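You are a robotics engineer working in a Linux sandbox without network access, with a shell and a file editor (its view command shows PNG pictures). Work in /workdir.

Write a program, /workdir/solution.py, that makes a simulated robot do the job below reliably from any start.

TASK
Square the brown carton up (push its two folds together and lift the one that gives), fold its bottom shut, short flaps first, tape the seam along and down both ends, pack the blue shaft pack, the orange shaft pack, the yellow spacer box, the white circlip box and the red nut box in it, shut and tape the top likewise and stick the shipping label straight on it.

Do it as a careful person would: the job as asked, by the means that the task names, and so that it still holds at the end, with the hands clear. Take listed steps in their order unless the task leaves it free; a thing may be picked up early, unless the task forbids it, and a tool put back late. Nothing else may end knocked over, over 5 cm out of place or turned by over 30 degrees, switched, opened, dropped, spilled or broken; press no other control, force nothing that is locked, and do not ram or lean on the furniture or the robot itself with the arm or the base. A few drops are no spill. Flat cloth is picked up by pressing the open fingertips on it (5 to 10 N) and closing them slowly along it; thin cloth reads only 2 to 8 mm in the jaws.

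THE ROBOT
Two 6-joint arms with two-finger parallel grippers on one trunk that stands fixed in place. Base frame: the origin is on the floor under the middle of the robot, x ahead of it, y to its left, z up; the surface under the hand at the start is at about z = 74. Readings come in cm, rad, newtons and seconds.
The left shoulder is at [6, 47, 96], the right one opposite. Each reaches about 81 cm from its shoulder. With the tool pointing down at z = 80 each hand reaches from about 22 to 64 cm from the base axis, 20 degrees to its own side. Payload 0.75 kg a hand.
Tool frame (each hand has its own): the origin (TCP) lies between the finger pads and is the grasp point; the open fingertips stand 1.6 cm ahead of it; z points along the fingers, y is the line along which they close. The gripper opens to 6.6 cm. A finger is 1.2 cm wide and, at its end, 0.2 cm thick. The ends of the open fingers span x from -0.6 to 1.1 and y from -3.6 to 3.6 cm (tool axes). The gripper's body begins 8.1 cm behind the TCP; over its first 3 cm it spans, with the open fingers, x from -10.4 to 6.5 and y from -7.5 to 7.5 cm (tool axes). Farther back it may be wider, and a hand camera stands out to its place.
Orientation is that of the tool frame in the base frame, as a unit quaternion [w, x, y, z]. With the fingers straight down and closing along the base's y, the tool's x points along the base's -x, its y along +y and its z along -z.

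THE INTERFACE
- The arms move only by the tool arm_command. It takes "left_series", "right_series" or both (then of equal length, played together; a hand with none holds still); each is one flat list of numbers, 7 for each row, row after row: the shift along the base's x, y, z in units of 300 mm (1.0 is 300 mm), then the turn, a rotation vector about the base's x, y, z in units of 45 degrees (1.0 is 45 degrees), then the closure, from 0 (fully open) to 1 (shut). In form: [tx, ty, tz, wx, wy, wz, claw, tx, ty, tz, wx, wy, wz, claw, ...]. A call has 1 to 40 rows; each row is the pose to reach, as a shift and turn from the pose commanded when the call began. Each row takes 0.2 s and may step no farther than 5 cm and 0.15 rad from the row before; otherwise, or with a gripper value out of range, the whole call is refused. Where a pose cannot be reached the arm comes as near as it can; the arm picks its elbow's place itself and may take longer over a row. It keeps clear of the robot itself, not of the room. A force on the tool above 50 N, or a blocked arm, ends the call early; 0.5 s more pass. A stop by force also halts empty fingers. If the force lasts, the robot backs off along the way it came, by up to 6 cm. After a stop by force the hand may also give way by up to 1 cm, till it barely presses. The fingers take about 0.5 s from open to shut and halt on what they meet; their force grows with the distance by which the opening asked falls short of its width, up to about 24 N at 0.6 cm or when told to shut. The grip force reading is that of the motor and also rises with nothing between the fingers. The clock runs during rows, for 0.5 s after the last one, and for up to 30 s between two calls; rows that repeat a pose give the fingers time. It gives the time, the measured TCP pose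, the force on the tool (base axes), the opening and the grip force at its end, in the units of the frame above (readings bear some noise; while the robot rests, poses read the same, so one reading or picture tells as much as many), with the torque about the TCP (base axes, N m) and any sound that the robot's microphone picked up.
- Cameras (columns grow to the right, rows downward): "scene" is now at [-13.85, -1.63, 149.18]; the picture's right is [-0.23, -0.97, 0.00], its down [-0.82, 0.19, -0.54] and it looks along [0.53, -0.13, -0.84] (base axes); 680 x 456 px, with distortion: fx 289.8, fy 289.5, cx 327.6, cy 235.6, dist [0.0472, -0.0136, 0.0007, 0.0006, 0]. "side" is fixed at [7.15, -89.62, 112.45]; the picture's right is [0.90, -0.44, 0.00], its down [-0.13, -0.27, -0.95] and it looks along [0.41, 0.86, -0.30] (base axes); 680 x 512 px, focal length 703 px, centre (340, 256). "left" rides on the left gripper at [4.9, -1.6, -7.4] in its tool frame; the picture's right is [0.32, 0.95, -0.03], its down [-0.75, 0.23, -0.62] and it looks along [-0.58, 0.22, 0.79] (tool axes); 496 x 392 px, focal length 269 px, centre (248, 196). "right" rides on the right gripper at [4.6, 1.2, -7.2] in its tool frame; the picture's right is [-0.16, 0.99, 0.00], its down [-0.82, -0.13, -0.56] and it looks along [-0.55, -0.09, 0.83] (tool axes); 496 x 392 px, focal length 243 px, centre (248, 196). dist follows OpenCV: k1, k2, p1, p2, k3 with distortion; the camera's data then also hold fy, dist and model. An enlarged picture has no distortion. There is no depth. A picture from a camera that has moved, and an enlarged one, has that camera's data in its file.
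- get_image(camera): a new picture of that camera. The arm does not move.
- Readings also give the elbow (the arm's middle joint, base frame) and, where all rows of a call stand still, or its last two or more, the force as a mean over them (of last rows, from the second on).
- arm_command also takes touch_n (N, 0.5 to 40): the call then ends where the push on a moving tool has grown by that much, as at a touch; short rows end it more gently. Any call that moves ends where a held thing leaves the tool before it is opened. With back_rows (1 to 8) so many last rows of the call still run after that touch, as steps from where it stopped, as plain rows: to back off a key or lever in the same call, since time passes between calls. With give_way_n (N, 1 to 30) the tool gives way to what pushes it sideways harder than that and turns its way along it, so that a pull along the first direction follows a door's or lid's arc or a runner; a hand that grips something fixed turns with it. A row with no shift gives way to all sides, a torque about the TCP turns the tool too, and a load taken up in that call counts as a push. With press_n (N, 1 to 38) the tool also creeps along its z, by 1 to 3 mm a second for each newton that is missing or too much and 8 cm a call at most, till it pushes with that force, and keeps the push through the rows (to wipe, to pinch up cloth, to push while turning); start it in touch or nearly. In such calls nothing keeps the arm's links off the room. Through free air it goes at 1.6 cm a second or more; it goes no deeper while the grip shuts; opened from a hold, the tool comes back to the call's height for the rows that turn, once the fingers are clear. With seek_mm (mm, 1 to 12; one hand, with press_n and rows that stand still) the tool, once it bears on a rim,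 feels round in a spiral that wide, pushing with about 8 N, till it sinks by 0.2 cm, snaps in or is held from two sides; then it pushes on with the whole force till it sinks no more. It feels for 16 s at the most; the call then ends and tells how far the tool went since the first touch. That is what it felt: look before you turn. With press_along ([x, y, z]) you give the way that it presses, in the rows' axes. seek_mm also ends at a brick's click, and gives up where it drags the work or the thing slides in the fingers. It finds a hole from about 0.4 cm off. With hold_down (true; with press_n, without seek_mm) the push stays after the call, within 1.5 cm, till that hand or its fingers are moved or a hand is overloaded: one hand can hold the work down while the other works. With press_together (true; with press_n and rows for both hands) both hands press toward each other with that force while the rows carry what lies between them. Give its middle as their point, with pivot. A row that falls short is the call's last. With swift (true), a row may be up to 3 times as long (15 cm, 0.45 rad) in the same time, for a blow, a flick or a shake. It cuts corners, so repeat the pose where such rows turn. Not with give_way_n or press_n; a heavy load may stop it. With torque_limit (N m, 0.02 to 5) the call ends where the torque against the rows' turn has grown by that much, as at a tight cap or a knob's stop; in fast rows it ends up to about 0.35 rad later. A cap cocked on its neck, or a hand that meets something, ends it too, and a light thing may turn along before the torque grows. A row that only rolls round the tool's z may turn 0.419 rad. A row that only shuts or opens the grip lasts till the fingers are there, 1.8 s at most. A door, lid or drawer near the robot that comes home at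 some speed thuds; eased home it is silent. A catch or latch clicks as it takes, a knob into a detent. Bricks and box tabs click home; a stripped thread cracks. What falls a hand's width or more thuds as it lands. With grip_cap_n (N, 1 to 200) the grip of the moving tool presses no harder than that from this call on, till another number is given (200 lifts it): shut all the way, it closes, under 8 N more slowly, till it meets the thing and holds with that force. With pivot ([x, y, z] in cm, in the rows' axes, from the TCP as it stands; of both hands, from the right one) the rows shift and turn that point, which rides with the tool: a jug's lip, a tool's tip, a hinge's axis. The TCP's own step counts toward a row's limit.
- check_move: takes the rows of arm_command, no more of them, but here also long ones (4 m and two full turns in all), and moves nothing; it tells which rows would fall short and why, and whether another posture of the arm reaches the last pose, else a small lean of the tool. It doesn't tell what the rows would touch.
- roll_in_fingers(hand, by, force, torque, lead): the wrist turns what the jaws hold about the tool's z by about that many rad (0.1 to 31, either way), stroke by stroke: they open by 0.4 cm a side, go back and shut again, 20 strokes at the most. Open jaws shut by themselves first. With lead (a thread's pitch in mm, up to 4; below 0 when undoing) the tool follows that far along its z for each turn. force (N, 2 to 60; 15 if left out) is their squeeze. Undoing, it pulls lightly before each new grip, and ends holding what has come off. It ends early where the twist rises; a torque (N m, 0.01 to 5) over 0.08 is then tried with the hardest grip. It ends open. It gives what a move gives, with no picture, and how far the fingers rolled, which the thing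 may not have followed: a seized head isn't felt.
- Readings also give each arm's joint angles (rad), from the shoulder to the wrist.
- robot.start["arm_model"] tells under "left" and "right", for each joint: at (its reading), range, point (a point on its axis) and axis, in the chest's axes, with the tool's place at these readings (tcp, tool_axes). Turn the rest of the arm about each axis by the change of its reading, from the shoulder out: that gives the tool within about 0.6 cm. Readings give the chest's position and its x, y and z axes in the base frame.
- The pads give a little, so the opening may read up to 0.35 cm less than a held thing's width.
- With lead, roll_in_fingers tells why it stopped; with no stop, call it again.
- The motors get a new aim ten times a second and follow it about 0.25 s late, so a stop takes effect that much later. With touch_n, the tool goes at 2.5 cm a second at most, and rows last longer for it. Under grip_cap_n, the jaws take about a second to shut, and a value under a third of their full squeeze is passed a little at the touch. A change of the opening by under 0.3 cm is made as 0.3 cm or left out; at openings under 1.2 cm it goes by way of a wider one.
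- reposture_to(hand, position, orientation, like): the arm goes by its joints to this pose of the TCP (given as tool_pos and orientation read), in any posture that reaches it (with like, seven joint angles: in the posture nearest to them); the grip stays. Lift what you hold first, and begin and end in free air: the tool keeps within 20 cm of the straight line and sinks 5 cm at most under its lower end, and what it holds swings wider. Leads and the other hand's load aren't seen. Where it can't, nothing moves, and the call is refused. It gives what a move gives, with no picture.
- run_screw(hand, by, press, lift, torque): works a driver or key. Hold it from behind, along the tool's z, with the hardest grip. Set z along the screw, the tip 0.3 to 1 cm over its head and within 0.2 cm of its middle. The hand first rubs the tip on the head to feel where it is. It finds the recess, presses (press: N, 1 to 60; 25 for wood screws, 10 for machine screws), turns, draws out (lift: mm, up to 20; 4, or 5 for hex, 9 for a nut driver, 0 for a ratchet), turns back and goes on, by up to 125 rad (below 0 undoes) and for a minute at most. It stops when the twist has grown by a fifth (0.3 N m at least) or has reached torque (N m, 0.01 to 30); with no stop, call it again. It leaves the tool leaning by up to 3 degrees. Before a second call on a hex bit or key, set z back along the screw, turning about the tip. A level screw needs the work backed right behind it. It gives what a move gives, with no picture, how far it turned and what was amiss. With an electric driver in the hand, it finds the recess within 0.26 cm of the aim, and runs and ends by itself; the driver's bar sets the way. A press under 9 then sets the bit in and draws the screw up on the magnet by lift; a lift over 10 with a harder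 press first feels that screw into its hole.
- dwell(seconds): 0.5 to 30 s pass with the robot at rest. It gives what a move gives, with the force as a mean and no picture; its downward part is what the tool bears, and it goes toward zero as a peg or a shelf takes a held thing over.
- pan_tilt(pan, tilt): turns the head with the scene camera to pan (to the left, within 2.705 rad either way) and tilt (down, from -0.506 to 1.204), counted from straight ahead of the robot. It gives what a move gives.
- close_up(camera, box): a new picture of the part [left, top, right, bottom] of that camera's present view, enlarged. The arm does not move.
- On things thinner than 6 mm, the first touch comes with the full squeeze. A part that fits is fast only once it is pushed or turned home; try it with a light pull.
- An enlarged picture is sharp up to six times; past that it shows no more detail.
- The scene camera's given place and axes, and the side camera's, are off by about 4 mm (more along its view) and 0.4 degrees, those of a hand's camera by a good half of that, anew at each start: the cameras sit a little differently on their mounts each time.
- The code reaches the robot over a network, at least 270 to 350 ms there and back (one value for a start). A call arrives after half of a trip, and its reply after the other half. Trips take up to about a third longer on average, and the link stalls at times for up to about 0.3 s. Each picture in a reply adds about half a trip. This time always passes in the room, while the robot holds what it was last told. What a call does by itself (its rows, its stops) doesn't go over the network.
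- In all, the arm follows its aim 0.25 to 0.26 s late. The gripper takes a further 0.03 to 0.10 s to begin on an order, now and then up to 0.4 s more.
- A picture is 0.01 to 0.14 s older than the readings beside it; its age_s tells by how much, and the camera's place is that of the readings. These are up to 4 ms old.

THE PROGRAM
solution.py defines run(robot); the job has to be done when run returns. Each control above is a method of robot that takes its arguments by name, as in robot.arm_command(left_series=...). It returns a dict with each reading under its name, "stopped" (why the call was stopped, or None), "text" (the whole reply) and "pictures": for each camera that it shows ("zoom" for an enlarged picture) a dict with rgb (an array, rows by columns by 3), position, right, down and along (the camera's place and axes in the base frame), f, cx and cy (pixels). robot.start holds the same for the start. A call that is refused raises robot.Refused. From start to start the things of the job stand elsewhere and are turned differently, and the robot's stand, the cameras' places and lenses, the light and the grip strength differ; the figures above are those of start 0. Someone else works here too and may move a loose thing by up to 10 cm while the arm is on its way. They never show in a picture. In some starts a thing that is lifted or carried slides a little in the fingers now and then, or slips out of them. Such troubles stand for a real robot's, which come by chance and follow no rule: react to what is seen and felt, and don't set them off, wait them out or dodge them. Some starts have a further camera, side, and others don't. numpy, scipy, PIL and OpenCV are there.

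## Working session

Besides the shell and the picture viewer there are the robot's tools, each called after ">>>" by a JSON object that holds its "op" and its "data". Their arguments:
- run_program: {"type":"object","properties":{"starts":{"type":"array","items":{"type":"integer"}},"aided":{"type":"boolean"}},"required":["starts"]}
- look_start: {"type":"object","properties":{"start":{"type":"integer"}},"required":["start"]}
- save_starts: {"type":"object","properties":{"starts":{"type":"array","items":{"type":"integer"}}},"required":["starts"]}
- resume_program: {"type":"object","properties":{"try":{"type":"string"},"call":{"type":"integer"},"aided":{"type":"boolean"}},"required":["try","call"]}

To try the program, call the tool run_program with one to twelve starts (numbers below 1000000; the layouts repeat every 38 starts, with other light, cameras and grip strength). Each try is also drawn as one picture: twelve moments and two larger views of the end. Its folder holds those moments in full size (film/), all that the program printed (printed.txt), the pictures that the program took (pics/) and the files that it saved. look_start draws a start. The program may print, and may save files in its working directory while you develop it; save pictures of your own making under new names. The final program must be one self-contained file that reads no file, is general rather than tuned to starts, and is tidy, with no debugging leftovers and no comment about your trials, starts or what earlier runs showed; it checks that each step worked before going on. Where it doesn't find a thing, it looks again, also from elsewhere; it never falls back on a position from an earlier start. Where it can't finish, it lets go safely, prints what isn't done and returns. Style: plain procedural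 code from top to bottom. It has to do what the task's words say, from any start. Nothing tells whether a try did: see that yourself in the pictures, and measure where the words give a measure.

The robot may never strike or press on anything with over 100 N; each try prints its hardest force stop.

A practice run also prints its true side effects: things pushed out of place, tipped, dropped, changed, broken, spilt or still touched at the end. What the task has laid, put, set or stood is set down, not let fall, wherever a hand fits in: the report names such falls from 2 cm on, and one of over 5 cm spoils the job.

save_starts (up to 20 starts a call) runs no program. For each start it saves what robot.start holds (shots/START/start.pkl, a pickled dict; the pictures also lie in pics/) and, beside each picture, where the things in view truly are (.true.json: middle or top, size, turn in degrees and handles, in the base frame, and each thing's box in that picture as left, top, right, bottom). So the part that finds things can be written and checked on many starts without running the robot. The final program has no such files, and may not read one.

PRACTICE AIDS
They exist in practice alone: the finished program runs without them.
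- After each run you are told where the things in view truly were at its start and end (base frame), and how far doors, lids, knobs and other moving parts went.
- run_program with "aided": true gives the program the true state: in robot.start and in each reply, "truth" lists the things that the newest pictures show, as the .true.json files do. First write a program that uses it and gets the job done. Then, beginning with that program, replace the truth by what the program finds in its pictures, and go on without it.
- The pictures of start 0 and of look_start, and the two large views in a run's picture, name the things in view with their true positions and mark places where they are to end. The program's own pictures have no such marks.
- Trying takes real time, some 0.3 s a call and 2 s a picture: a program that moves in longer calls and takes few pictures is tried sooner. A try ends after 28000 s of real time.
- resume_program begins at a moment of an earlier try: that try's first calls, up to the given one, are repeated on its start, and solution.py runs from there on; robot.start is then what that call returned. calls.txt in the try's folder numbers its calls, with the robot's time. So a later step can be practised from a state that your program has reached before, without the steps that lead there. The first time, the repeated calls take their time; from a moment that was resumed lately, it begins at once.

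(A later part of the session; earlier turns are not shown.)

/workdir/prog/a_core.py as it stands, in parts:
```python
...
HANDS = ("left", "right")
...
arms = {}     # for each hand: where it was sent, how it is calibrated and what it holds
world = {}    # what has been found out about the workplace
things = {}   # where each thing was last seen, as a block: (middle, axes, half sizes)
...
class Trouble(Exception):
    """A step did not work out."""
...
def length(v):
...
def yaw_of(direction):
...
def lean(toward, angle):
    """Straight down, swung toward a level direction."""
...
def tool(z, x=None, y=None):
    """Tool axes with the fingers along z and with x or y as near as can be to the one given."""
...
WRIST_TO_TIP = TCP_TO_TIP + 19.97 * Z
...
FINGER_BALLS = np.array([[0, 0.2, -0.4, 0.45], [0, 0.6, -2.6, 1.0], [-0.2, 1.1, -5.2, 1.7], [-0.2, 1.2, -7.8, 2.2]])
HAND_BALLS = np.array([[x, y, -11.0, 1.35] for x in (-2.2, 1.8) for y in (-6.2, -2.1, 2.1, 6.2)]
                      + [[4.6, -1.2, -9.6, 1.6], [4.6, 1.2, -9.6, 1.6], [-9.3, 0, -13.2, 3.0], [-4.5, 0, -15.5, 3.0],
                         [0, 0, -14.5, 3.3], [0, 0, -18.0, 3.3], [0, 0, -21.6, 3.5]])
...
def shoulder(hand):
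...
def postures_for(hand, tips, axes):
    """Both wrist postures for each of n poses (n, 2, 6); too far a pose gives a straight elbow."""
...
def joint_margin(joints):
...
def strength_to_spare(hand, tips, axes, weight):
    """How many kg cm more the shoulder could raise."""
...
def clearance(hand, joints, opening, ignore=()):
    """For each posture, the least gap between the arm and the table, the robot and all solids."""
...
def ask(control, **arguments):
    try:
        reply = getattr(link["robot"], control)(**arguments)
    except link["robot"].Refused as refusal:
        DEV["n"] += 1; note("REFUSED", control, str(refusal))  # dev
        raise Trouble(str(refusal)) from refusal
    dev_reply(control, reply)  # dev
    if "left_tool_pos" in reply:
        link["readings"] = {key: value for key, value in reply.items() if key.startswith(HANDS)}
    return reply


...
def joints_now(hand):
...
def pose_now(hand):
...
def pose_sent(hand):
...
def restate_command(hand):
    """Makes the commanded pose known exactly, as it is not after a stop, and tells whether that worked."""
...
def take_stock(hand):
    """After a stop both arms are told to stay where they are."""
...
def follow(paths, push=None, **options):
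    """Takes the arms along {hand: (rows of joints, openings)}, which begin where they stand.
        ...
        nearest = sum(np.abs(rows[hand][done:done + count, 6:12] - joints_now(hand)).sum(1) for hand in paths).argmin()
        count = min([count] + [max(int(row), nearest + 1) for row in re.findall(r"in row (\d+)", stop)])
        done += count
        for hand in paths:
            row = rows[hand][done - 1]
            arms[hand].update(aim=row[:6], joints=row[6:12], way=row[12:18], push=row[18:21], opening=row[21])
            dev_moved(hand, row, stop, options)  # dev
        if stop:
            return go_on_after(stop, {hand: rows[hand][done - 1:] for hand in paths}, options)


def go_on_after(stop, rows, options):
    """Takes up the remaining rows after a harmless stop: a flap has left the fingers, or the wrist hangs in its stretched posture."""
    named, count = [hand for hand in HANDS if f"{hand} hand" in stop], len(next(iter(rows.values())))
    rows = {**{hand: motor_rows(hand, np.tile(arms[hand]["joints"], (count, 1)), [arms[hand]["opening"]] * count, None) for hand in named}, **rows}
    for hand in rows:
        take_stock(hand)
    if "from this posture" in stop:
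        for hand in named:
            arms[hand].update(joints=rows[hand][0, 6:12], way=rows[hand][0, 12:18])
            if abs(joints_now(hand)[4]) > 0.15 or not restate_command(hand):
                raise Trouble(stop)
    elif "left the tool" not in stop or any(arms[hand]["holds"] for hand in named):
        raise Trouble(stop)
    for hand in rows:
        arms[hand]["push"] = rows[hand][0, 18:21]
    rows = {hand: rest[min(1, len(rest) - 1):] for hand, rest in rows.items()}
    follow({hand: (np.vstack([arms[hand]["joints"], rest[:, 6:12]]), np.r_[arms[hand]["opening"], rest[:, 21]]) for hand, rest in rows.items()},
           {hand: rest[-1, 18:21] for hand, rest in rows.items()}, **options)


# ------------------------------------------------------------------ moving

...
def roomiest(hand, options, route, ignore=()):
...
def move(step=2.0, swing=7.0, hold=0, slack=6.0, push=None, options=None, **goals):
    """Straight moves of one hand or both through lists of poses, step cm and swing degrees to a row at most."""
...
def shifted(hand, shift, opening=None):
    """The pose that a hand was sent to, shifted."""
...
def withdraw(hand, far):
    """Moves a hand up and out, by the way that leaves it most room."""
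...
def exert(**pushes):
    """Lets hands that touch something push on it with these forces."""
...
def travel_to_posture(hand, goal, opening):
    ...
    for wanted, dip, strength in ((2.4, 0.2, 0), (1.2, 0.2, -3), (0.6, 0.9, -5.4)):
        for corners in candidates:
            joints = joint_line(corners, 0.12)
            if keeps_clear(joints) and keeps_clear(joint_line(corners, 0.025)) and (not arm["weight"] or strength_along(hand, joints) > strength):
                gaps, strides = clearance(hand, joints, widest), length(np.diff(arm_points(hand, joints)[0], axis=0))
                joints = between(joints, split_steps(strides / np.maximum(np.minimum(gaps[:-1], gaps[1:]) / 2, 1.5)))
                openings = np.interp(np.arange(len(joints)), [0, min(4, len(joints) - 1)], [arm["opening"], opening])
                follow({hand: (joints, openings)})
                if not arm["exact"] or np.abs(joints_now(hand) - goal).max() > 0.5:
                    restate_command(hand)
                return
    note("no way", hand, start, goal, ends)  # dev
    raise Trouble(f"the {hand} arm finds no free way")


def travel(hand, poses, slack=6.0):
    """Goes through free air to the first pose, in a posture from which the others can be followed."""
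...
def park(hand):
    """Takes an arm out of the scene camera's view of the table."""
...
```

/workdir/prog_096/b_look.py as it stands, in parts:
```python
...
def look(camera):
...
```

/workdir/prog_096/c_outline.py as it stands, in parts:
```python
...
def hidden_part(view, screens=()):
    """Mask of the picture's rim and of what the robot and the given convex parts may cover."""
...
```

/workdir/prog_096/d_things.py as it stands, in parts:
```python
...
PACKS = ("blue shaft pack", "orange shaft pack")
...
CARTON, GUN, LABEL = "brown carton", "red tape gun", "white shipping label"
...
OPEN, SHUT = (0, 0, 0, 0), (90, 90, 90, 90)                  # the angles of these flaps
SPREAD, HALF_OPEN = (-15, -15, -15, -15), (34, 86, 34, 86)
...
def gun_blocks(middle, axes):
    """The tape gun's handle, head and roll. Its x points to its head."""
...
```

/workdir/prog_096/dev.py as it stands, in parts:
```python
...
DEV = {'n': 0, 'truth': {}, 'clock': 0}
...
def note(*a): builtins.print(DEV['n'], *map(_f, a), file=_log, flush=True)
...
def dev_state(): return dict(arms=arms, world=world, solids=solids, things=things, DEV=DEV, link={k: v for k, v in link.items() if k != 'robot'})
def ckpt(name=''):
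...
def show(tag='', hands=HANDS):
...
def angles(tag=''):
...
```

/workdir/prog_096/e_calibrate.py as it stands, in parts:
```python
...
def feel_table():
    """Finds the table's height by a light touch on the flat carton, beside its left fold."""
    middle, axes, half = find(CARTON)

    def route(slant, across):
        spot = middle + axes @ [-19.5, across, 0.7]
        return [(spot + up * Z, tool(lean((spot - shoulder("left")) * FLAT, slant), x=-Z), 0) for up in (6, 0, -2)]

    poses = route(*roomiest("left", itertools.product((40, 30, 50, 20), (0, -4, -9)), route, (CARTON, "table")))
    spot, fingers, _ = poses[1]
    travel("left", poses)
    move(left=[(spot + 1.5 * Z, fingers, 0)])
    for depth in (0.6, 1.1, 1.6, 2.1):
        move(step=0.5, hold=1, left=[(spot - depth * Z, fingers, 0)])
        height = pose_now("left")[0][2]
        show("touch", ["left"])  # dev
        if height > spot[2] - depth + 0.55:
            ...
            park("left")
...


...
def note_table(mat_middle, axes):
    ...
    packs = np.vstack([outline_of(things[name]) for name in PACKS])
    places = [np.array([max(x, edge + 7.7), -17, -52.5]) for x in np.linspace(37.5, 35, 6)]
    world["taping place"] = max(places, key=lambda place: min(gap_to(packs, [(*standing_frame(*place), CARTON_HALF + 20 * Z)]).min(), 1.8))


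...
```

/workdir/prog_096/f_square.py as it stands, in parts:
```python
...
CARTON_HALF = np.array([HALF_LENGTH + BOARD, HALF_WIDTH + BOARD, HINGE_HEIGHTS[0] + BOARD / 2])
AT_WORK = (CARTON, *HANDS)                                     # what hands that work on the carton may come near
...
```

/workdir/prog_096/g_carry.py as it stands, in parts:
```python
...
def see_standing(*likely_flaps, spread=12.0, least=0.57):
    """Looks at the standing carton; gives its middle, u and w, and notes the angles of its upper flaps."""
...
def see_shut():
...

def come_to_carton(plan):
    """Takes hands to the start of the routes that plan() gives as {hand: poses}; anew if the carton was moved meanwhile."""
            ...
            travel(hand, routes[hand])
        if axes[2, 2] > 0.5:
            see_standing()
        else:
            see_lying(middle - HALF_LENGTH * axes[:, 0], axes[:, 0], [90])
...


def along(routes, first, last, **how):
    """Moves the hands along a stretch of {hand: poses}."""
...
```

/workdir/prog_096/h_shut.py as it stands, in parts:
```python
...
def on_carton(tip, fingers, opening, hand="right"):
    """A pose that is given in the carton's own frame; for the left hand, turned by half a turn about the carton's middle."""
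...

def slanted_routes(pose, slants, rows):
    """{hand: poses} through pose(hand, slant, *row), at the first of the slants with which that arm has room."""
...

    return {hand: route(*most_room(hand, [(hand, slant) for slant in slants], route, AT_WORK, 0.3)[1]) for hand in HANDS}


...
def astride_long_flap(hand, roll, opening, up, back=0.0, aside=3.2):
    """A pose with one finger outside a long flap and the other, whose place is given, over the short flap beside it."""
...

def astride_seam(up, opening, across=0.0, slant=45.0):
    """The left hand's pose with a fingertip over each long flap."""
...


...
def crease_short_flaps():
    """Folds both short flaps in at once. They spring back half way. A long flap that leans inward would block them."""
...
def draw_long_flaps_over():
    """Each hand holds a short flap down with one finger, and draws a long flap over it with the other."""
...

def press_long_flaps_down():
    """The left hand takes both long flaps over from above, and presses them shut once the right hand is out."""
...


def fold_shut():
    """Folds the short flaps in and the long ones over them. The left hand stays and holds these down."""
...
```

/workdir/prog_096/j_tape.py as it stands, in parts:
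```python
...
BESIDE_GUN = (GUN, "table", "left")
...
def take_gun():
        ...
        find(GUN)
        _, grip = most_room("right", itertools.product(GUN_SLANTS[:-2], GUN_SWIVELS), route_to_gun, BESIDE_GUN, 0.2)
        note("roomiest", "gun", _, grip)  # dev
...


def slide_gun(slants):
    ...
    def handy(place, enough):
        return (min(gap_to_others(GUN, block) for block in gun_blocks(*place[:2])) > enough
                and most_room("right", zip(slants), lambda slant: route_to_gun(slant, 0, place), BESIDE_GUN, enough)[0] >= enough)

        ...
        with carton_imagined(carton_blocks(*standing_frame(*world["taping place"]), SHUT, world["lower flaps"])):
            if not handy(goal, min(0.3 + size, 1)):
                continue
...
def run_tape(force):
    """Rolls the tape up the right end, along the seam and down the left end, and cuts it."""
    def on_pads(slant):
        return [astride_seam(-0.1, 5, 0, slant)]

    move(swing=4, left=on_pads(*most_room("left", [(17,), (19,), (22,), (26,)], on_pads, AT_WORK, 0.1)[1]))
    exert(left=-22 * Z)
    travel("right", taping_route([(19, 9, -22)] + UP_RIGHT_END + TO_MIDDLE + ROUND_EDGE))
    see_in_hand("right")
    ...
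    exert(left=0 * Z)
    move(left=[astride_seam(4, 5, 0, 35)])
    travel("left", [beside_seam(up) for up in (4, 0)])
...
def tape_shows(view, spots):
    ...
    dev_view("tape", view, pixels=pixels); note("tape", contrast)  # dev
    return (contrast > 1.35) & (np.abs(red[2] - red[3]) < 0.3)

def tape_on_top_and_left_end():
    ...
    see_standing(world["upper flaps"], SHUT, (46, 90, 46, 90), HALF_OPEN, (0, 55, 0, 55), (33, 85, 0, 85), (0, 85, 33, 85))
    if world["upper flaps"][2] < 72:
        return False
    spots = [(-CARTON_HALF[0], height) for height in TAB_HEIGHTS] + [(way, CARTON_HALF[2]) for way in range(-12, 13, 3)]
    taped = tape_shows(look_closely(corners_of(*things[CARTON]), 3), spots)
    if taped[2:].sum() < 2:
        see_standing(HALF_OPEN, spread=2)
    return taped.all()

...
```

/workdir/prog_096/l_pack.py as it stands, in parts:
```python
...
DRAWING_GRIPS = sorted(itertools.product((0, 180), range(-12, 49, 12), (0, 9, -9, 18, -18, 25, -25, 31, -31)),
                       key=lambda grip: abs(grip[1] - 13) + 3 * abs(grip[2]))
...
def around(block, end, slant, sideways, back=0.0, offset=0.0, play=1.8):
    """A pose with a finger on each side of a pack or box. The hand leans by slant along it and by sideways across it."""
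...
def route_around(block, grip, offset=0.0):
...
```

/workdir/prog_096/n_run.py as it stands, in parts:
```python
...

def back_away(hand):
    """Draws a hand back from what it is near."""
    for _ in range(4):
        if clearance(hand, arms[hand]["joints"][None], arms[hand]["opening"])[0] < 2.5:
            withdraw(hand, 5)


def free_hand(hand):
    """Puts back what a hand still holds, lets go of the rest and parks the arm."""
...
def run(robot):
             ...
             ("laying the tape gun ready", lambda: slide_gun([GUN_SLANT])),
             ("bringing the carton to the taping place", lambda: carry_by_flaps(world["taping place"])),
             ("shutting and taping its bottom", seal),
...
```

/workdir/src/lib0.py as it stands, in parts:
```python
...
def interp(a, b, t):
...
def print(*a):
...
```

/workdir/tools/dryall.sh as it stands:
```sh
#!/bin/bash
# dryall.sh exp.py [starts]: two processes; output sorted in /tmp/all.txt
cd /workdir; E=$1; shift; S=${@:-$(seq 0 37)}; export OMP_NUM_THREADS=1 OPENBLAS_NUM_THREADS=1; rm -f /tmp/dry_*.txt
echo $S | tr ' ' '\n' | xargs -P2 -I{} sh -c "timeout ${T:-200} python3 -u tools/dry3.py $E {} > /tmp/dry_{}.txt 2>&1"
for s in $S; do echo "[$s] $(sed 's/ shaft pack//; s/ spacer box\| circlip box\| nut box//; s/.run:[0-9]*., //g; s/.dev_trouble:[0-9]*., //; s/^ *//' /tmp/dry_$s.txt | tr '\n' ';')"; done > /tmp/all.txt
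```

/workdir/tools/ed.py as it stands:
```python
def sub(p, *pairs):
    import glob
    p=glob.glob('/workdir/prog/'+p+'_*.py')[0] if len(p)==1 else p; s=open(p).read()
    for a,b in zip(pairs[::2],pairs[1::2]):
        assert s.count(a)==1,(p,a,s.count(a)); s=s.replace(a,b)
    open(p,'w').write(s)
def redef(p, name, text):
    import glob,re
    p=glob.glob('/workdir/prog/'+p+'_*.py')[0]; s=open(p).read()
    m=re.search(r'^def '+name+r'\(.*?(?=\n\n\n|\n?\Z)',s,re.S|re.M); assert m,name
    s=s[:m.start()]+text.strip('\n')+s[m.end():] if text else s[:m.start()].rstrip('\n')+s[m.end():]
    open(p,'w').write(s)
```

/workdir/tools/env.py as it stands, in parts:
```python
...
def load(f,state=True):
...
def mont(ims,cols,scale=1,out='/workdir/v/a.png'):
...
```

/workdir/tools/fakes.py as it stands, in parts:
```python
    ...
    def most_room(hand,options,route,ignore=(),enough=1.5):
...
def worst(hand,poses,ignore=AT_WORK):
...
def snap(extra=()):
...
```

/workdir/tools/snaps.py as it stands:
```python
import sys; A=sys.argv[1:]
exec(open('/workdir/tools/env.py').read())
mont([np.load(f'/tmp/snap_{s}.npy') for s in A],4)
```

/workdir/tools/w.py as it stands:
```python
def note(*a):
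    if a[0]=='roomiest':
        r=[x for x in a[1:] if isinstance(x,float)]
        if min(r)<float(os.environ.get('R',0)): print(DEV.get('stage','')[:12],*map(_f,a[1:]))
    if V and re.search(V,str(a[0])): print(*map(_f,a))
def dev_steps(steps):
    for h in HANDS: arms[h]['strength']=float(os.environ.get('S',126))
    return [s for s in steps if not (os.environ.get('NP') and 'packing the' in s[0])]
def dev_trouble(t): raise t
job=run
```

```bash
cd /workdir && cat > /tmp/e.py <<'EOF'
exec(open('/workdir/tools/ed.py').read())
sub('a','DEV["n"] += 1; note("REFUSED"','note("REFUSED"')
redef('a','go_on_after','''
def go_on_after(stop, rows, options):
    """Takes up the remaining rows after a harmless stop: a wrist hangs in its stretched posture, or a flap has left the fingers.

    After any other, only a hand that had no part in it takes up its push again.
    """
    named, sent = [hand for hand in HANDS if f"{hand} hand" in stop], {hand: dict(arms[hand]) for hand in HANDS}
    if "out of reach" in stop:
        failed = reset = [hand for hand in named if abs(joints_now(hand)[4]) > 0.15 or not restate_command(hand)]
    else:
        failed, reset = [hand for hand in named if "left the tool" not in stop or arms[hand]["holds"]], HANDS
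    for hand in reset:
        take_stock(hand)
    if resumed := [hand for hand in reset if not failed or hand not in (*rows, *failed)]:
        follow({hand: (np.array([arms[hand]["joints"], sent[hand]["joints"]]), np.full(2, sent[hand]["opening"])) for hand in resumed},
               {hand: sent[hand]["push"] for hand in resumed})
    if failed:
        raise Trouble(stop)
    if paths := {hand: (rest[:, 6:12], rest[:, 21]) for hand, rest in rows.items() if len(rest) > 1}:
        follow(paths, {hand: rest[-1, 18:21] for hand, rest in rows.items()}, **options)
''')
sub('a','''if not arm["exact"] or np.abs(joints_now(hand) - goal).max() > 0.5:''','''if not arm["exact"] or np.abs(joints_now(hand) - goal).max() > (0.5 if arm["weight"] else 0.07):''')
redef('n','back_away','''
def back_away(hand):
    """Draws a hand back from what it is near, as far as that goes on a straight line."""
    with contextlib.suppress(Trouble):
        for _ in range(4):
            if clearance(hand, arms[hand]["joints"][None], arms[hand]["opening"])[0] < 2.5:
                withdraw(hand, 5)
''')
sub('e','''    poses = route(*roomiest("left", itertools.product((40, 30, 50, 20), (0, -4, -9)), route, (CARTON, "table")))
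''','''    def wrist_bent(option):
        return abs(postures_for("left", *(part[None] for part in route(*option)[1][:2]))[0, 0, 4]) > 0.25

    poses = route(*roomiest("left", filter(wrist_bent, itertools.product((40, 30, 50, 20), (0, -4, -9))), route, (CARTON, "table")))
''')
redef('h','astride_seam','''
def astride_seam(hand, slant, up, opening=5.0, aside=0.0):
    """A pose with a fingertip over each long flap: for the right hand near the middle, for the left one at its end."""
    return on_carton([4 if hand == "right" else 11, -aside, CARTON_HALF[2] + 0.3 + up], tool(lean(-X, slant), x=X), opening, hand)
''')
redef('h','press_long_flaps_down','''
def leave_long_flap(hand, opening):
    move(step=0.4, hold=1, push={hand: 0 * Z}, **{hand: [astride_long_flap(hand, 80, opening, 0.35)]})
    move(step=1, **{hand: [astride_long_flap(hand, 80, opening, up, back) for up, back in ((opening / 8.5, 0), (0.8, 4), (1.2, 8))]})


def press_long_flaps_down():
    """The right hand takes both long flaps over from above, and presses them shut once the left hand is out."""
    leave_long_flap("right", 6.6)
    see_standing((40, 88, 68, 90), (30, 86, 65, 90))
    route = [astride_seam("right", 45, up, 6.6, aside) for up, aside in ((10, 3.5), (6, 3), (5.2, 0), (1.5, -0.2))]
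    travel("right", route)
    move(step=0.8, right=route[1:])
    look("scene"); angles("astride"); show("astride", ["right"])  # dev
    leave_long_flap("left", 4.5)
    look("scene"); angles("fork out")  # dev
    move(step=0.5, right=[astride_seam("right", 45, 0.5, 6.6), astride_seam("right", 45, 0, 6.6)])
    exert(right=-12 * Z)
    show("held", ["right"])  # dev
    if pose_now("right")[0][2] > pose_sent("right")[0][2] + 1.2:
        raise Trouble("the flaps do not go down")
    see_shut()
''')
redef('h','fold_shut','''
def hold_shut():
    """The left hand's pads hold the long flaps and the carton down."""
    routes = come_to_carton(lambda: slanted_routes(astride_seam, (17, 19, 22, 26, 32), [(4,), (-0.1,)], ["left"]), see_shut)
    along(routes, 1, None, step=0.8)
    exert(left=-22 * Z)
    show("held", ["left"])  # dev


def fold_shut():
    """Folds the short flaps in and the long ones over them. The left hand stays and holds these down."""
    if world["upper flaps"][2] > 72:
        return hold_shut()
    if max(world["upper flaps"][::2]) <= 15:
        crease_short_flaps()
    draw_long_flaps_over()
    ckpt()  # dev
    press_long_flaps_down()
    hold_shut()
    exert(right=0 * Z)
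    move(right=[shifted("right", 5 * Z)])
    park("right")
    see_shut()
''')
sub('h','def slanted_routes(pose, slants, rows):','def slanted_routes(pose, slants, rows, hands=HANDS):','route, AT_WORK, 0.3)[1]) for hand in HANDS}','route, AT_WORK, 0.3)[1]) for hand in hands}')
sub('g','def come_to_carton(plan):','def come_to_carton(plan, see=see_standing):','''        if axes[2, 2] > 0.5:
            see_standing()
''','''        if axes[2, 2] > 0.5:
            see()
''')
sub('j','''    def on_pads(slant):
        return [astride_seam(-0.1, 5, 0, slant)]

    move(swing=4, left=on_pads(*most_room("left", [(17,), (19,), (22,), (26,)], on_pads, AT_WORK, 0.1)[1]))
    exert(left=-22 * Z)
''','','move(left=[astride_seam(4, 5, 0, 35)])','move(left=[shifted("left", Z), astride_seam("left", 35, 4)])',
'''    return (contrast > 1.35) & (np.abs(red[2] - red[3]) < 0.3)''','''    hidden = cv2.remap(hidden_part(view).astype(np.uint8), pixels, None, cv2.INTER_NEAREST).any(1)
    return (contrast > 1.35) & (hidden | (np.abs(red[2] - red[3]) < 0.3))''',
'''    if world["upper flaps"][2] < 72:
        return False
''','','''    if taped[2:].sum() < 2:
        see_standing(HALF_OPEN, spread=2)
''','''    if taped[2:].sum() > 2:
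        see_standing(SHUT, spread=2)
    elif world["upper flaps"][2] > 72:
        see_standing(HALF_OPEN, spread=2)
''','route_to_gun, BESIDE_GUN, 0.2)','route_to_gun, BESIDE_GUN, 0.9)','min(0.3 + size, 1)','min(1.2 + size, 1.8)',
'for block in gun_blocks(*place[:2])) > enough','for block in gun_blocks(*place[:2])) > enough - 0.9')
EOF
python3 /tmp/e.py; cat tools/fakes.py; grep -h 'roomiest gun' runs/09[3-6]*/log.txt | cut -d' ' -f4-6 | sort -n | head -12 | tr '\n' ';'
```

```text
def explain(hand,poses,ignore=AT_WORK):
    points,axes,op=waypoints({hand:poses+poses[-1:]},3.0,10.0)[hand]; o=postures_for(hand,points,axes); m=joint_margin(o)
    for k in range(len(o)): print(hand,points[k],o[k,0],o[k,1,3:],m[k],clearance(hand,o[k,:1],op.max(),ignore))
if os.environ.get('X'):
    _mr=most_room
    def most_room(hand,options,route,ignore=(),enough=1.5):
        options=list(options); r=_mr(hand,options,route,ignore,enough)
        if r[0]<0: print(r); explain(hand,route(*r[1]),ignore); sys.exit()
        return r
def spotted(n,*a):
    note_place(n,things[n]); return True
def dev_gun(*a): pass
def gripped(*a): return True
def heard(s): return 9
def see_in_hand(h): pass
def dev_inside(h): pass
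def worst(hand,poses,ignore=AT_WORK):
    p,a,op=waypoints({hand:poses+poses[-1:]},3.0,10.0)[hand]; j=joint_path(hand,p,a)
    if j is None:
        o=postures_for(hand,p,a); m=joint_margin(o).max(1); k=m.argmin(); return 'unreach %d/%d'%(k,len(m)),o[k,0].round(2),round(m[k],2)
    c=clearance(hand,j,op.max(),ignore); k=c.argmin(); P,r=arm_balls(hand,j[k:k+1],op.max()); P=P[0]
    g={n:gap_to(P,b)-r for n,b in solids.items() if n not in ignore}; g['plat']=np.hypot(np.maximum(P[:,0]-18,0),np.maximum(P[:,2]-83.5,0))-1.2-r
    if 'table' not in ignore: g['table']=P[:,2]-world['table']-r
    n=min(g,key=lambda n:g[n].min()); return '%.1f at %d/%d'%(c[k],k,len(c)),n,int(g[n].argmin()),round(float(g[n].min()),1)
def dev_label(t): pass

def snap(extra=()):
    k=4; im=np.full((290,400,3),255,np.uint8)
    def px(p): return np.int32(np.c_[(55-p[:,1])*k,(86-p[:,0])*k])
    def poly(b,c,t=-1):
        h=cv2.convexHull(px(corners_of(*b))); cv2.fillConvexPoly(im,h,c) if t<0 else cv2.polylines(im,[h],True,c,1)
    col={'blue':(0,80,255),'orange':(255,140,0),'yellow':(220,200,0),'white':(150,150,150),'red':(230,0,0),'brown':(200,160,110)}
    poly(world['table top'],(232,232,240)); poly(world['mat'],(200,230,200))
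    for n in things:
        for b in solids.get(n,[]): poly(b,(40,40,40) if n==LABEL else col[n.split()[0]],1 if b[2][2]<0.1 else -1)
    for P in ('packing place','taping place'): poly((*standing_frame(*world[P]),CARTON_HALF),(0,150,0),1)
    for b in extra: poly(b,(255,0,255),1)
    for h in HANDS: cv2.circle(im,px(shoulder(h)[None])[0].tolist(),int(58*k),(170,170,255),1)
    cv2.putText(im,str(Rb.s),(3,285),0,0.6,(0,0,0),2); cv2.rectangle(im,(0,0),(399,289),(0,0,0),1); np.save(f'/tmp/snap_{Rb.s}.npy',im)
confirmed=spotted
def tape_shows(v,spots): return np.ones(len(spots),bool)
def see_label_in_hand(r): return (0,0)
def label_lies_straight(): return True
def dev_near(*a): pass
0.34 (38 0);0.35 (38 0);1.37 (38 0);1.79 (38 0);2.07 (38 0);2.70 (38 0);4.04 (38 0);4.54 (38 0);4.75 (38 0);5.20 (38 0);5.28 (38 0);5.28 (38 0);
```

```bash
cd /workdir && sed -i "s/def tape_shows(v,spots): return np.ones(len(spots),bool)/def tape_shows(v,spots): return np.full(len(spots),world['upper flaps'][2]>72)/" tools/fakes.py && cat > /tmp/e.py <<'EOF'
exec(open('/workdir/tools/ed.py').read())
sub('a','''[[x, y, -11.0, 1.35] for x in (-2.2, 1.8) for y in (-6.2, -2.1, 2.1, 6.2)]
''','''[[x, y, -11.0, 1.35] for x in (-2.2, 1.8) for y in (-6.2, -4.1, -1.6, 1.6, 4.1, 6.2)] + [[-0.2, y, -11.0, 1.35] for y in (-6.2, 6.2)]
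''')
sub('e','edge + 7.7','edge + float(os.environ.get("EDGE", 7.7))')
EOF
python3 /tmp/e.py; cat > /tmp/x.py <<'EOF'
exec(open('/workdir/tools/w.py').read())
_mr=most_room; LOG=[]
def most_room(hand,options,route,ignore=(),enough=1.5):
    options=list(options); r=_mr(hand,options,route,ignore,enough)
    who=sys._getframe(1).f_code.co_name; who2=sys._getframe(2).f_code.co_name; st=DEV.get('stage','')
    if ('taping' in st or 'bringing' in st or 'label' in st) and (r[0]<0.3 or (r[1]!=options[0] and who!='roomiest')): LOG.append((st[-6:],hand[0],round(float(r[0]),1),*[x if isinstance(x,str) else round(float(x),1) for x in r[1]]))
    return r
def job(r):
    LOG.clear()
    try: run(r)
    finally: print(world['taping place'].round(1),' '.join(str(l).replace("'",'').replace(',','') for l in dict.fromkeys(LOG)))
EOF
for e in 7.7 11.5; do EDGE=$e NP=1 R=-99 python3 tools/dry3.py /tmp/x.py 15 30 3 | cut -c1-700; done
```

```text
[ 39.3 -17.  -52.5] 
15 ok 863 300 7.6
[ 37.5 -17.  -52.5] 
30 ok 853 296 7.2
[ 37.5 -17.  -52.5] 
3 ok 853 298 8.3
[ 43.1 -17.  -52.5] ( place l -99.0 -5.0 10.0)
15 TROUBLE the left hand has no room ['job:10', 'run:60', 'dev_trouble:9', 'run:56', '<lambda>:42', 'carry_by_flaps:86', 'come_to_carton:39', '<lambda>:86', 'route_of:84', 'roomiest:466']
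[ 41.2 -17.  -52.5] 
30 ok 846 295 7.3
[ 39.6 -17.  -52.5] 
3 ok 857 298 8.4
```

```bash
cd /workdir && cat > /tmp/e.py <<'EOF'
exec(open('/workdir/tools/ed.py').read())
sub('e','''    places = [np.array([max(x, edge + float(os.environ.get("EDGE", 7.7))), -17, -52.5]) for x in np.linspace(37.5, 35, 6)]
''','''    steady = min(edge + 11.5, 42.5)   # nearer than this, the left hand's push would tip the carton over the mat's edge
    places = [np.array([x, np.interp(x, [39, 43], [-17, -15]), -52.5]) for x in np.maximum(np.linspace(37.5, 35, 6), steady)]
''')
EOF
python3 /tmp/e.py; NP=1 R=-99 T=120 tools/dryall.sh /tmp/x.py; sed 's/ -17.  -52.5//; s/ ok.*//' /tmp/all.txt | cut -c1-300 | tr '\n' ' '
```

```text
[0] [ 36. ] ;0 [1] [ 38.1] ;1 [2] [ 37.5] ;2 [3] [ 39.6 -16.7 -52.5] ;3 [4] [ 37.5] ;4 [5] [ 38.3] ;5 [6] [ 37.5] ;6 [7] [ 37.5] ;7 [8] [ 37.9] ;8 [9] [ 40.2 -16.4 -52.5] ;9 [10] [ 37.5] ;10 [11] [ 37.5] ;11 [12] [ 37.5] ;12 [13] [ 37.5] ;13 [14] [ 37.5] ;14 [15] [ 42.5 -15.2 -52.5] (bottom r -0.3 right 38.0);15 [16] [ 36.5] ;16 [17] [ 37.5] ;17 [18] [ 39.9 -16.6 -52.5] ;18 [19] [ 38.9] ;19 [20] [ 37.5] ;20 [21] [ 40.1 -16.5 -52.5] ;21 [22] [ 37.5] ;22 [23] [ 35. ] ;23 [24] [ 37. ] ;24 [25] [ 37.5] ;25 [26] [ 37.5] ;26 [27] [ 37.5] ;27 [28] [ 37.5] ;28 [29] [ 37.5] ;29 [30] [ 41.2 -15.9 -52.5] ;30 [31] [ 37.5] ;31 [32] [ 37.5] ;32 [33] [ 38.9] ;33 [34] [ 37.5] ;34 [35] [ 37.5] ;35 [36] [ 39. ] ;36 [37] [ 38.8] ;37 
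```

```bash
cd /workdir && sed -i 's/min(edge + 11.5, 42.5)/min(edge + 11.5, 42.0)/' prog/e_calibrate.py; awk '$1>=382' runs/096_start5/log.txt | grep 'search\|draw \|spotted blue\|spotted orange\|aside\|CKPT' | head -8 | cut -c1-170;  awk '$1>=375' runs/096_start1/log.txt | grep 'search\|draw \|spotted blue\|spotted orange\|aside\|CKPT\|expected\|plan ' | head -40 | cut -c1-170; grep '^\[\(1\|5\|26\)\]' /tmp/all.txt >/dev/null; cat > /tmp/x2.py <<'EOF'
import sys; A=sys.argv[1:]
exec(open('/workdir/tools/env.py').read())
exec(open('/workdir/tools/fakes.py').read())
class Rb: s=0
ims=[]
for f in A:
    load('runs/'+f+'.pkl'); snap(); ims.append(np.load('/tmp/snap_0.npy'))
mont(ims,3,1)
EOF
python3 /tmp/x2.py 096_start5/state_385 096_start1/state_399 096_start1/state_494; cp /tmp/x2.py tools/snaps.py
```

```text
383 CKPT packing the blue shaft pack t 882.60 cpu 74.36
385 spotted blue shaft pack scene 1.00 1.00 [ 68.05 -13.43  74.41] -75.10 err [ 0.06 -0.12 -0.07] -0.10
385 search 8 failed
385 CKPT trouble t 882.60 cpu 74.80
397 spotted blue shaft pack scene 1.00 1.00 [ 68.05 -13.43  74.41] -75.10 err [ 0.06 -0.12 -0.07] -0.10
397 search 8 failed
397 CKPT trouble t 901.30 cpu 75.32
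409 spotted blue shaft pack scene 0.99 0.99 [ 68.05 -13.43  74.41] -75.10 err [ 0.06 -0.12 -0.07] -0.10
377 expected [ 53.68 -22.91  74.91] -36.23
378 spotted blue shaft pack right 1.00 0.60 [ 54.36 -22.    74.91] -36.90 err [-0.46 -0.16 -0.27] -1.90
378 plan blue shaft pack (right (0 8 13) (0 -2.50 -4.50) 8)
381 spotted blue shaft pack right 1.00 0.64 [ 54.67 -21.58  74.91] -35.80 err [-0.15  0.26 -0.27] -0.80
383 spotted blue shaft pack right 1.00 0.62 [ 54.65 -21.6   74.91] -35.60 err [-0.16  0.24 -0.27] -0.60
399 CKPT packing the orange shaft pack t 920.60 cpu 70.84
401 not spotted orange shaft pack scene
401 spotted orange shaft pack scene 1.00 0.55 [62.43  7.15 74.91] -80.70 err [-0.18 -0.01 -0.07] -0.70
401 search 237 2
401 search 237 2
401 draw orange shaft pack left -10.82 RXXL (180 -12 -25)
403 spotted orange shaft pack left 1.00 0.79 [62.73  7.18 74.91] -80.30 err [ 0.11  0.01 -0.07] -0.30
410 expected [62.91  1.18 74.91] -80.28
411 spotted orange shaft pack left 1.00 0.78 [64.45  1.33 74.91] -80.20 err [ 0.13 -0.03 -0.07] -0.20
411 search 208 2
411 search 208 2
411 draw orange shaft pack left -10.82 XX (0 36 31)
414 spotted orange shaft pack left 0.75 0.75 [63.95  1.28 74.91] -79.90 err [-0.36 -0.09 -0.07] 0.10
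422 expected [65.01 -4.63 74.91] -79.89
426 spotted orange shaft pack scene 1.00 0.72 [65.55 -2.22 74.91] -81.30 err [-0.17 -0.08 -0.07] 0.70
426 search 933 6
426 aside white circlip box left (180 -8 0) [31.15 21.89 75.33] [28.   23.   75.33] -90.00
441 aside yellow spacer box left (0 0 20) [38.87 33.34 75.37] [41.   37.   75.37] 120.00
457 search 1723 6
457 draw orange shaft pack left -10.82 L (0 36 25)
459 spotted orange shaft pack left 0.82 0.82 [65.55 -2.24 74.91] -81.10 err [-0.17 -0.1  -0.07] 0.90
466 expected [63.88 -2.62 74.91] -73.15
467 spotted orange shaft pack left 0.82 0.82 [64.74 -2.38 74.91] -73.40 err [-0.18 -0.05 -0.07] 0.60
467 search 376 6
467 aside red nut box left (0 32 0) [28.   32.   75.39] [25.   33.   75.39] 120.00
484 search 508 7
484 draw orange shaft pack left -10.82 Lp (0 48 9)
486 spotted orange shaft pack left 0.86 0.86 [64.78 -2.45 74.91] -73.40 err [-0.14 -0.12 -0.07] 0.60
493 expected [61.92 -0.33 74.91] -65.43
494 spotted orange shaft pack left 0.84 0.84 [62.07 -0.17 74.91] -65.40 err [-0.14 -0.14 -0.27] 0.60
494 search 230 failed
494 CKPT trouble t 1144.40 cpu 81.56
509 not spotted orange shaft pack scene
509 spotted orange shaft pack scene 1.00 0.42 [62.13 -0.01 74.91] -66.00 err [-0.08  0.03 -0.27] -0.00
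509 search 232 failed
```

View /workdir/v/a.png

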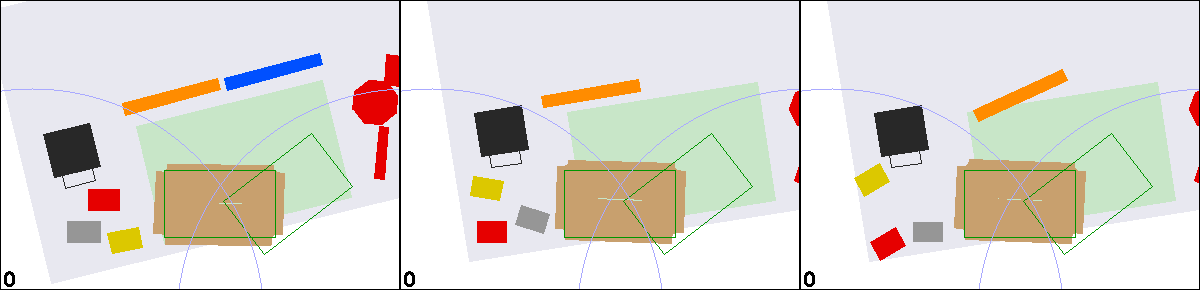

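```bash
cd /workdir && mkdir -p st && cat > /tmp/x.py <<'EOF'
exec(open('/workdir/tools/w.py').read())
def pack(name):
    pickle.dump(dev_state(),open(f'/workdir/st/{Rb.s}.pkl','wb')); raise Trouble('saved')
EOF
R=-99 T=100 tools/dryall.sh /tmp/x.py; grep -vc saved /tmp/all.txt; cat > /tmp/x2.py <<'EOF'
exec(open('/workdir/tools/env.py').read())
ims=[np.load(f'/tmp/snap_{s}.npy') for s in range(38)]
mont(ims,7,0.55)
EOF
python3 /tmp/x2.py
```

```text
0
```

View /workdir/v/a.png

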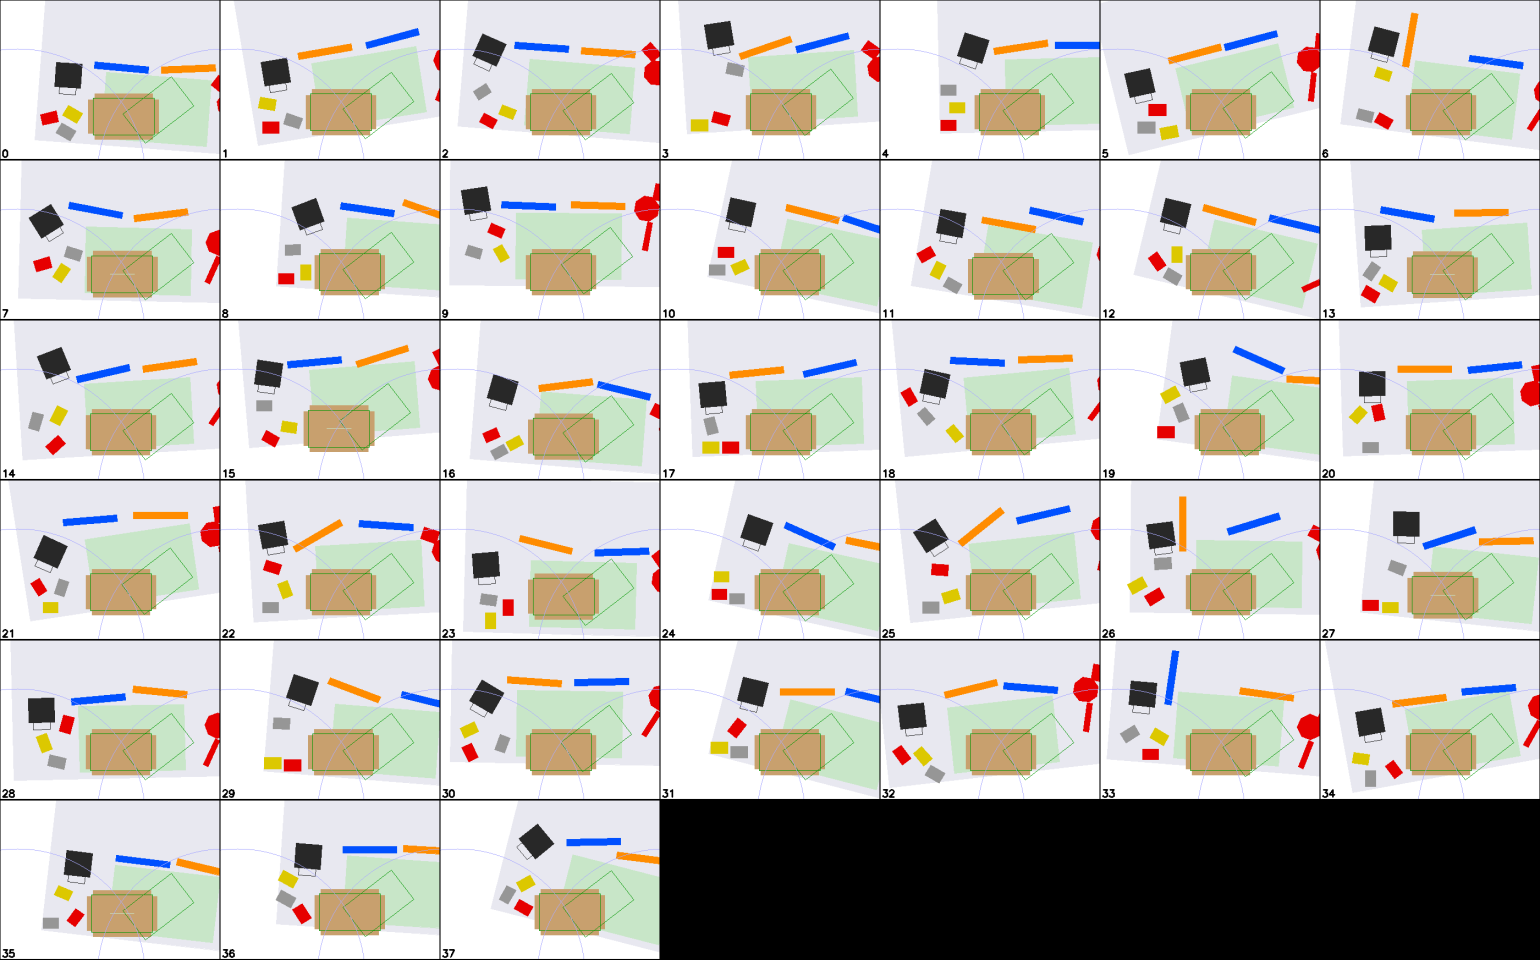

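```bash
cd /workdir && cat > tools/draws.py <<'EOF'
import re,glob,sys,numpy as np
for f in sorted(glob.glob('/workdir/runs/%s*/log.txt'%sys.argv[1])):
    cur=None
    for l in open(f):
        w=l.split()
        if len(w)<3: continue
        if w[1]=='draw': cur=[f.split('/')[3].replace('_start','/'),w[0],w[2],w[5][0],' '.join(w[6:])]; name=w[2]; exp=None
        elif cur and w[1] in('end','drawn'): cur.append('w'+w[-1]+' dz'+re.search(r'dp \[(.*?)\]',l)[1].split()[2])
        elif cur and w[1]=='expected': exp=np.array(re.findall(r'-?\d+\.\d*',l),float)
        elif cur and exp is not None and w[1]=='spotted' and w[2]==name:
            g=np.array(re.findall(r'-?\d+\.\d*',l),float)[2:6]; d=g-exp; d[3]=(d[3]+90)%180-90; print(*cur,d[[0,1,3]].round(1)); cur=None
EOF
python3 tools/draws.py 09
```

```text
095/10 479 orange r 10.82 ppppp (180 12 0) w2.95 dz0.12 w2.95 dz-0.41 [-0.1 -0.4  0. ]
095/19 438 blue r 10.82 RRpppp (180 12 0) w2.96 dz-0.16 w2.96 dz-0.34 [-0.3 -0.   0.1]
095/3 518 blue r -10.82 LLLLLppL (180 24 -31) w3.71 dz0.29 w2.96 dz0.43 [ 0.7  1.5 -1.3]
095/3 565 orange l -10.82 pppppppp (0 12 18) w3.13 dz-0.04 w2.96 dz-0.17 [ 0.2 -0.1  0.1]
095/7 386 blue l -10.82 LLLLpLp (0 0 18) w3.0 dz0.06 w2.97 dz-0.03 [-0.1 -0.3 -0.3]
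095/7 416 orange r -10.82 LLLLLL (180 48 -25) w3.51 dz0.31 w2.95 dz0.01 [ 0.4  0.5 -1.2]
096/1 368 blue r -10.82 LLLLLppp (180 12 -31) w3.63 dz0.27 w2.97 dz0.52 [ 0.7  0.9 -0.7]
096/1 401 orange l -10.82 RXXL (180 -12 -25) w3.51 dz0.25 w2.97 dz0.17 [1.5 0.2 0.1]
096/1 411 orange l -10.82 XX (0 36 31) w3.51 dz0.28 w0.03 dz0.23 [ 0.5  2.4 -1.4]
096/1 457 orange l -10.82 L (0 36 25) w3.57 dz0.08 w2.97 dz-0.18 [ 0.9  0.2 -0.2]
096/1 484 orange l -10.82 Lp (0 48 9) w2.97 dz0.18 w2.97 dz-0.13 [0.1 0.2 0. ]
096/15 727 blue l -10.82 LLLpppLp (180 0 -25) w3.51 dz0.23 w2.95 dz-0. [ 0.8  0.5 -2.6]
096/15 759 orange r 10.82 RRRpRpRpp (180 0 -31) w3.49 dz0.52 w2.95 dz0.51 [ 1.1  0.  -0.7]
096/19 612 blue r 10.82 RRpppp (180 12 0) w2.96 dz-0.06 w2.96 dz-0.28 [-0.4 -0.1  0.3]
096/20 401 blue r -10.82 LLLLL (180 24 -18) w3.45 dz-0.08 w3.19 dz-0.23 [0.4 0.4 2.5]
096/20 433 orange l -10.82 X (180 -12 -18) w3.41 dz0.25 w3.22 dz0.16 [ 0.2 -0.  -1.7]
096/20 443 orange r 10.82 pRppppppRpRp (180 36 -31) w3.63 dz0.34 w3.16 dz-0.08 [ 1.4  0.  -1. ]
096/36 450 blue r 10.82 RpppppR (180 12 -9) w3.15 dz0.06 w2.96 dz-0.02 [ 0.3 -0.   1.2]
096/36 481 orange r -10.82 LLL (180 24 0) w2.96 dz-0.04 w2.96 dz0.03 [-0.   0.  -0.3]
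```

```bash
cd /workdir; python3 - <<'EOF'
import pickle
s=pickle.load(open('/workdir/shots/5/start.pkl','rb'))
m=s['arm_model']['right']
print([j['range'] for j in (m['joints'] if 'joints' in m else m)])
EOF
cat > /tmp/x2.py <<'EOF'
exec(open('/workdir/tools/env.py').read())
out=[]
for s in range(38):
    load(f'st/{s}.pkl')
    for n in PACKS:
        b=things[n]; r=[]
        for T in (18,25,31,35):
            best=99
            for h in HANDS:
                for off in (11,-11):
                    for sl in range(-12,61,6):
                        for e in (0,180):
                            for t in (T,-T):
                                p,R,_=around(b,e,sl,t,0,off,0.8); best=min(best,length(p-R@WRIST_TO_TIP-shoulder(h)))
            r.append(round(float(best),1))
        if r[1]>57.5: out.append((r[2],s,n[:4],r))
for o in sorted(out)[::-1]: print(*o[1:],end='; ')
EOF
python3 /tmp/x2.py
```

```text
15 oran [62.8, 60.4, 58.4, 57.2]; 25 blue [62.4, 60.0, 58.1, 56.8]; 5 blue [61.9, 59.5, 57.6, 56.4]; 26 blue [60.4, 58.0, 56.0, 54.8]; 1 blue [60.1, 57.7, 55.8, 54.6]; Traceback (most recent call last):
  File "<stdin>", line 4, in <module>
TypeError: string indices must be integers, not 'str'
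```

```bash
cd /workdir && cat > /tmp/x2.py <<'EOF'
exec(open('/workdir/tools/env.py').read())
exec(open('/workdir/tools/fakes.py').read())
load('runs/096_start5/state_385.pkl'); n=PACKS[0]; b=things[n]; print(arms['right']['calibration'], b[0],yaw_of(b[1][:,0]))
for g in DRAWING_GRIPS:
    p,R,_=around(b,*g,0,10.8,0.8); j=postures_for('right',p[None],R[None])[0]
    if j[0,2]>0.5: print(g,j[0],joint_margin(j),strength_to_spare('right',p,R,0).round(1),worst('right',route_around(b,g,10.8),(n,'table',*HANDS)))
s=pickle.load(open('/workdir/shots/5/start.pkl','rb')); m=s['arm_model']['right']; print({k:(v if k=='range' else '') for k,v in m.items()})
EOF
python3 /tmp/x2.py
```

```text
[ 0.01 -0.   -0.   -0.02 -0.02 -0.01  0.01  0.02 -0.01 -0.    0.  ] [ 68.05 -13.43  74.41] -75.13916518781154
(0, 12, 31) [ 0.42  1.2   0.67 -0.39  0.83  2.02] [0.02 0.02] 24.0 ('3.5 at 6/8', 'back of the table', 0, 3.5)
(180, 12, -31) [ 0.28  1.15  0.77  0.33  0.72 -1.77] [0.07 0.07] 25.0 ('2.1 at 6/8', 'red tape gun', 19, 2.1)
(180, 24, -31) [ 0.2   1.21  0.68  0.64  0.85 -2.05] [0.01 0.01] 24.2 ('unreach 6/8', array([ 0.2 ,  1.21,  0.68,  0.64,  0.85, -2.05]), np.float64(0.01))
(0, 0, 31) [ 0.34  1.15  0.77 -0.06  0.71  1.72] [ 0.07 -0.03] 24.9 ('3.4 at 6/8', 'back of the table', 0, 3.4)
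(180, 0, -31) [ 0.35  1.15  0.76 -0.06  0.72 -1.41] [ 0.07 -0.02] 24.8 ('3.4 at 6/8', 'back of the table', 4, 3.4)
(0, -12, 31) [0.27 1.15 0.77 0.33 0.72 1.36] [0.07 0.07] 24.9 ('1.7 at 6/8', 'red tape gun', 8, 1.7)
(180, -12, -31) [ 0.42  1.21  0.65 -0.39  0.84 -1.11] [0.01 0.01] 23.9 ('unreach 6/8', array([ 0.42,  1.21,  0.65, -0.39,  0.84, -1.11]), np.float64(0.01))
{'at': '', 'range': [[-3.05433, 3.05433], [-1.81514, 1.22173], [0.0, 0.0], [0.03491, 3.10669], [-3.05433, 3.05433], [-1.8326, 2.19911], [-3.05433, 3.05433]], 'point': '', 'axis': '', 'slides': '', 'tcp': '', 'tool_axes': ''}
```

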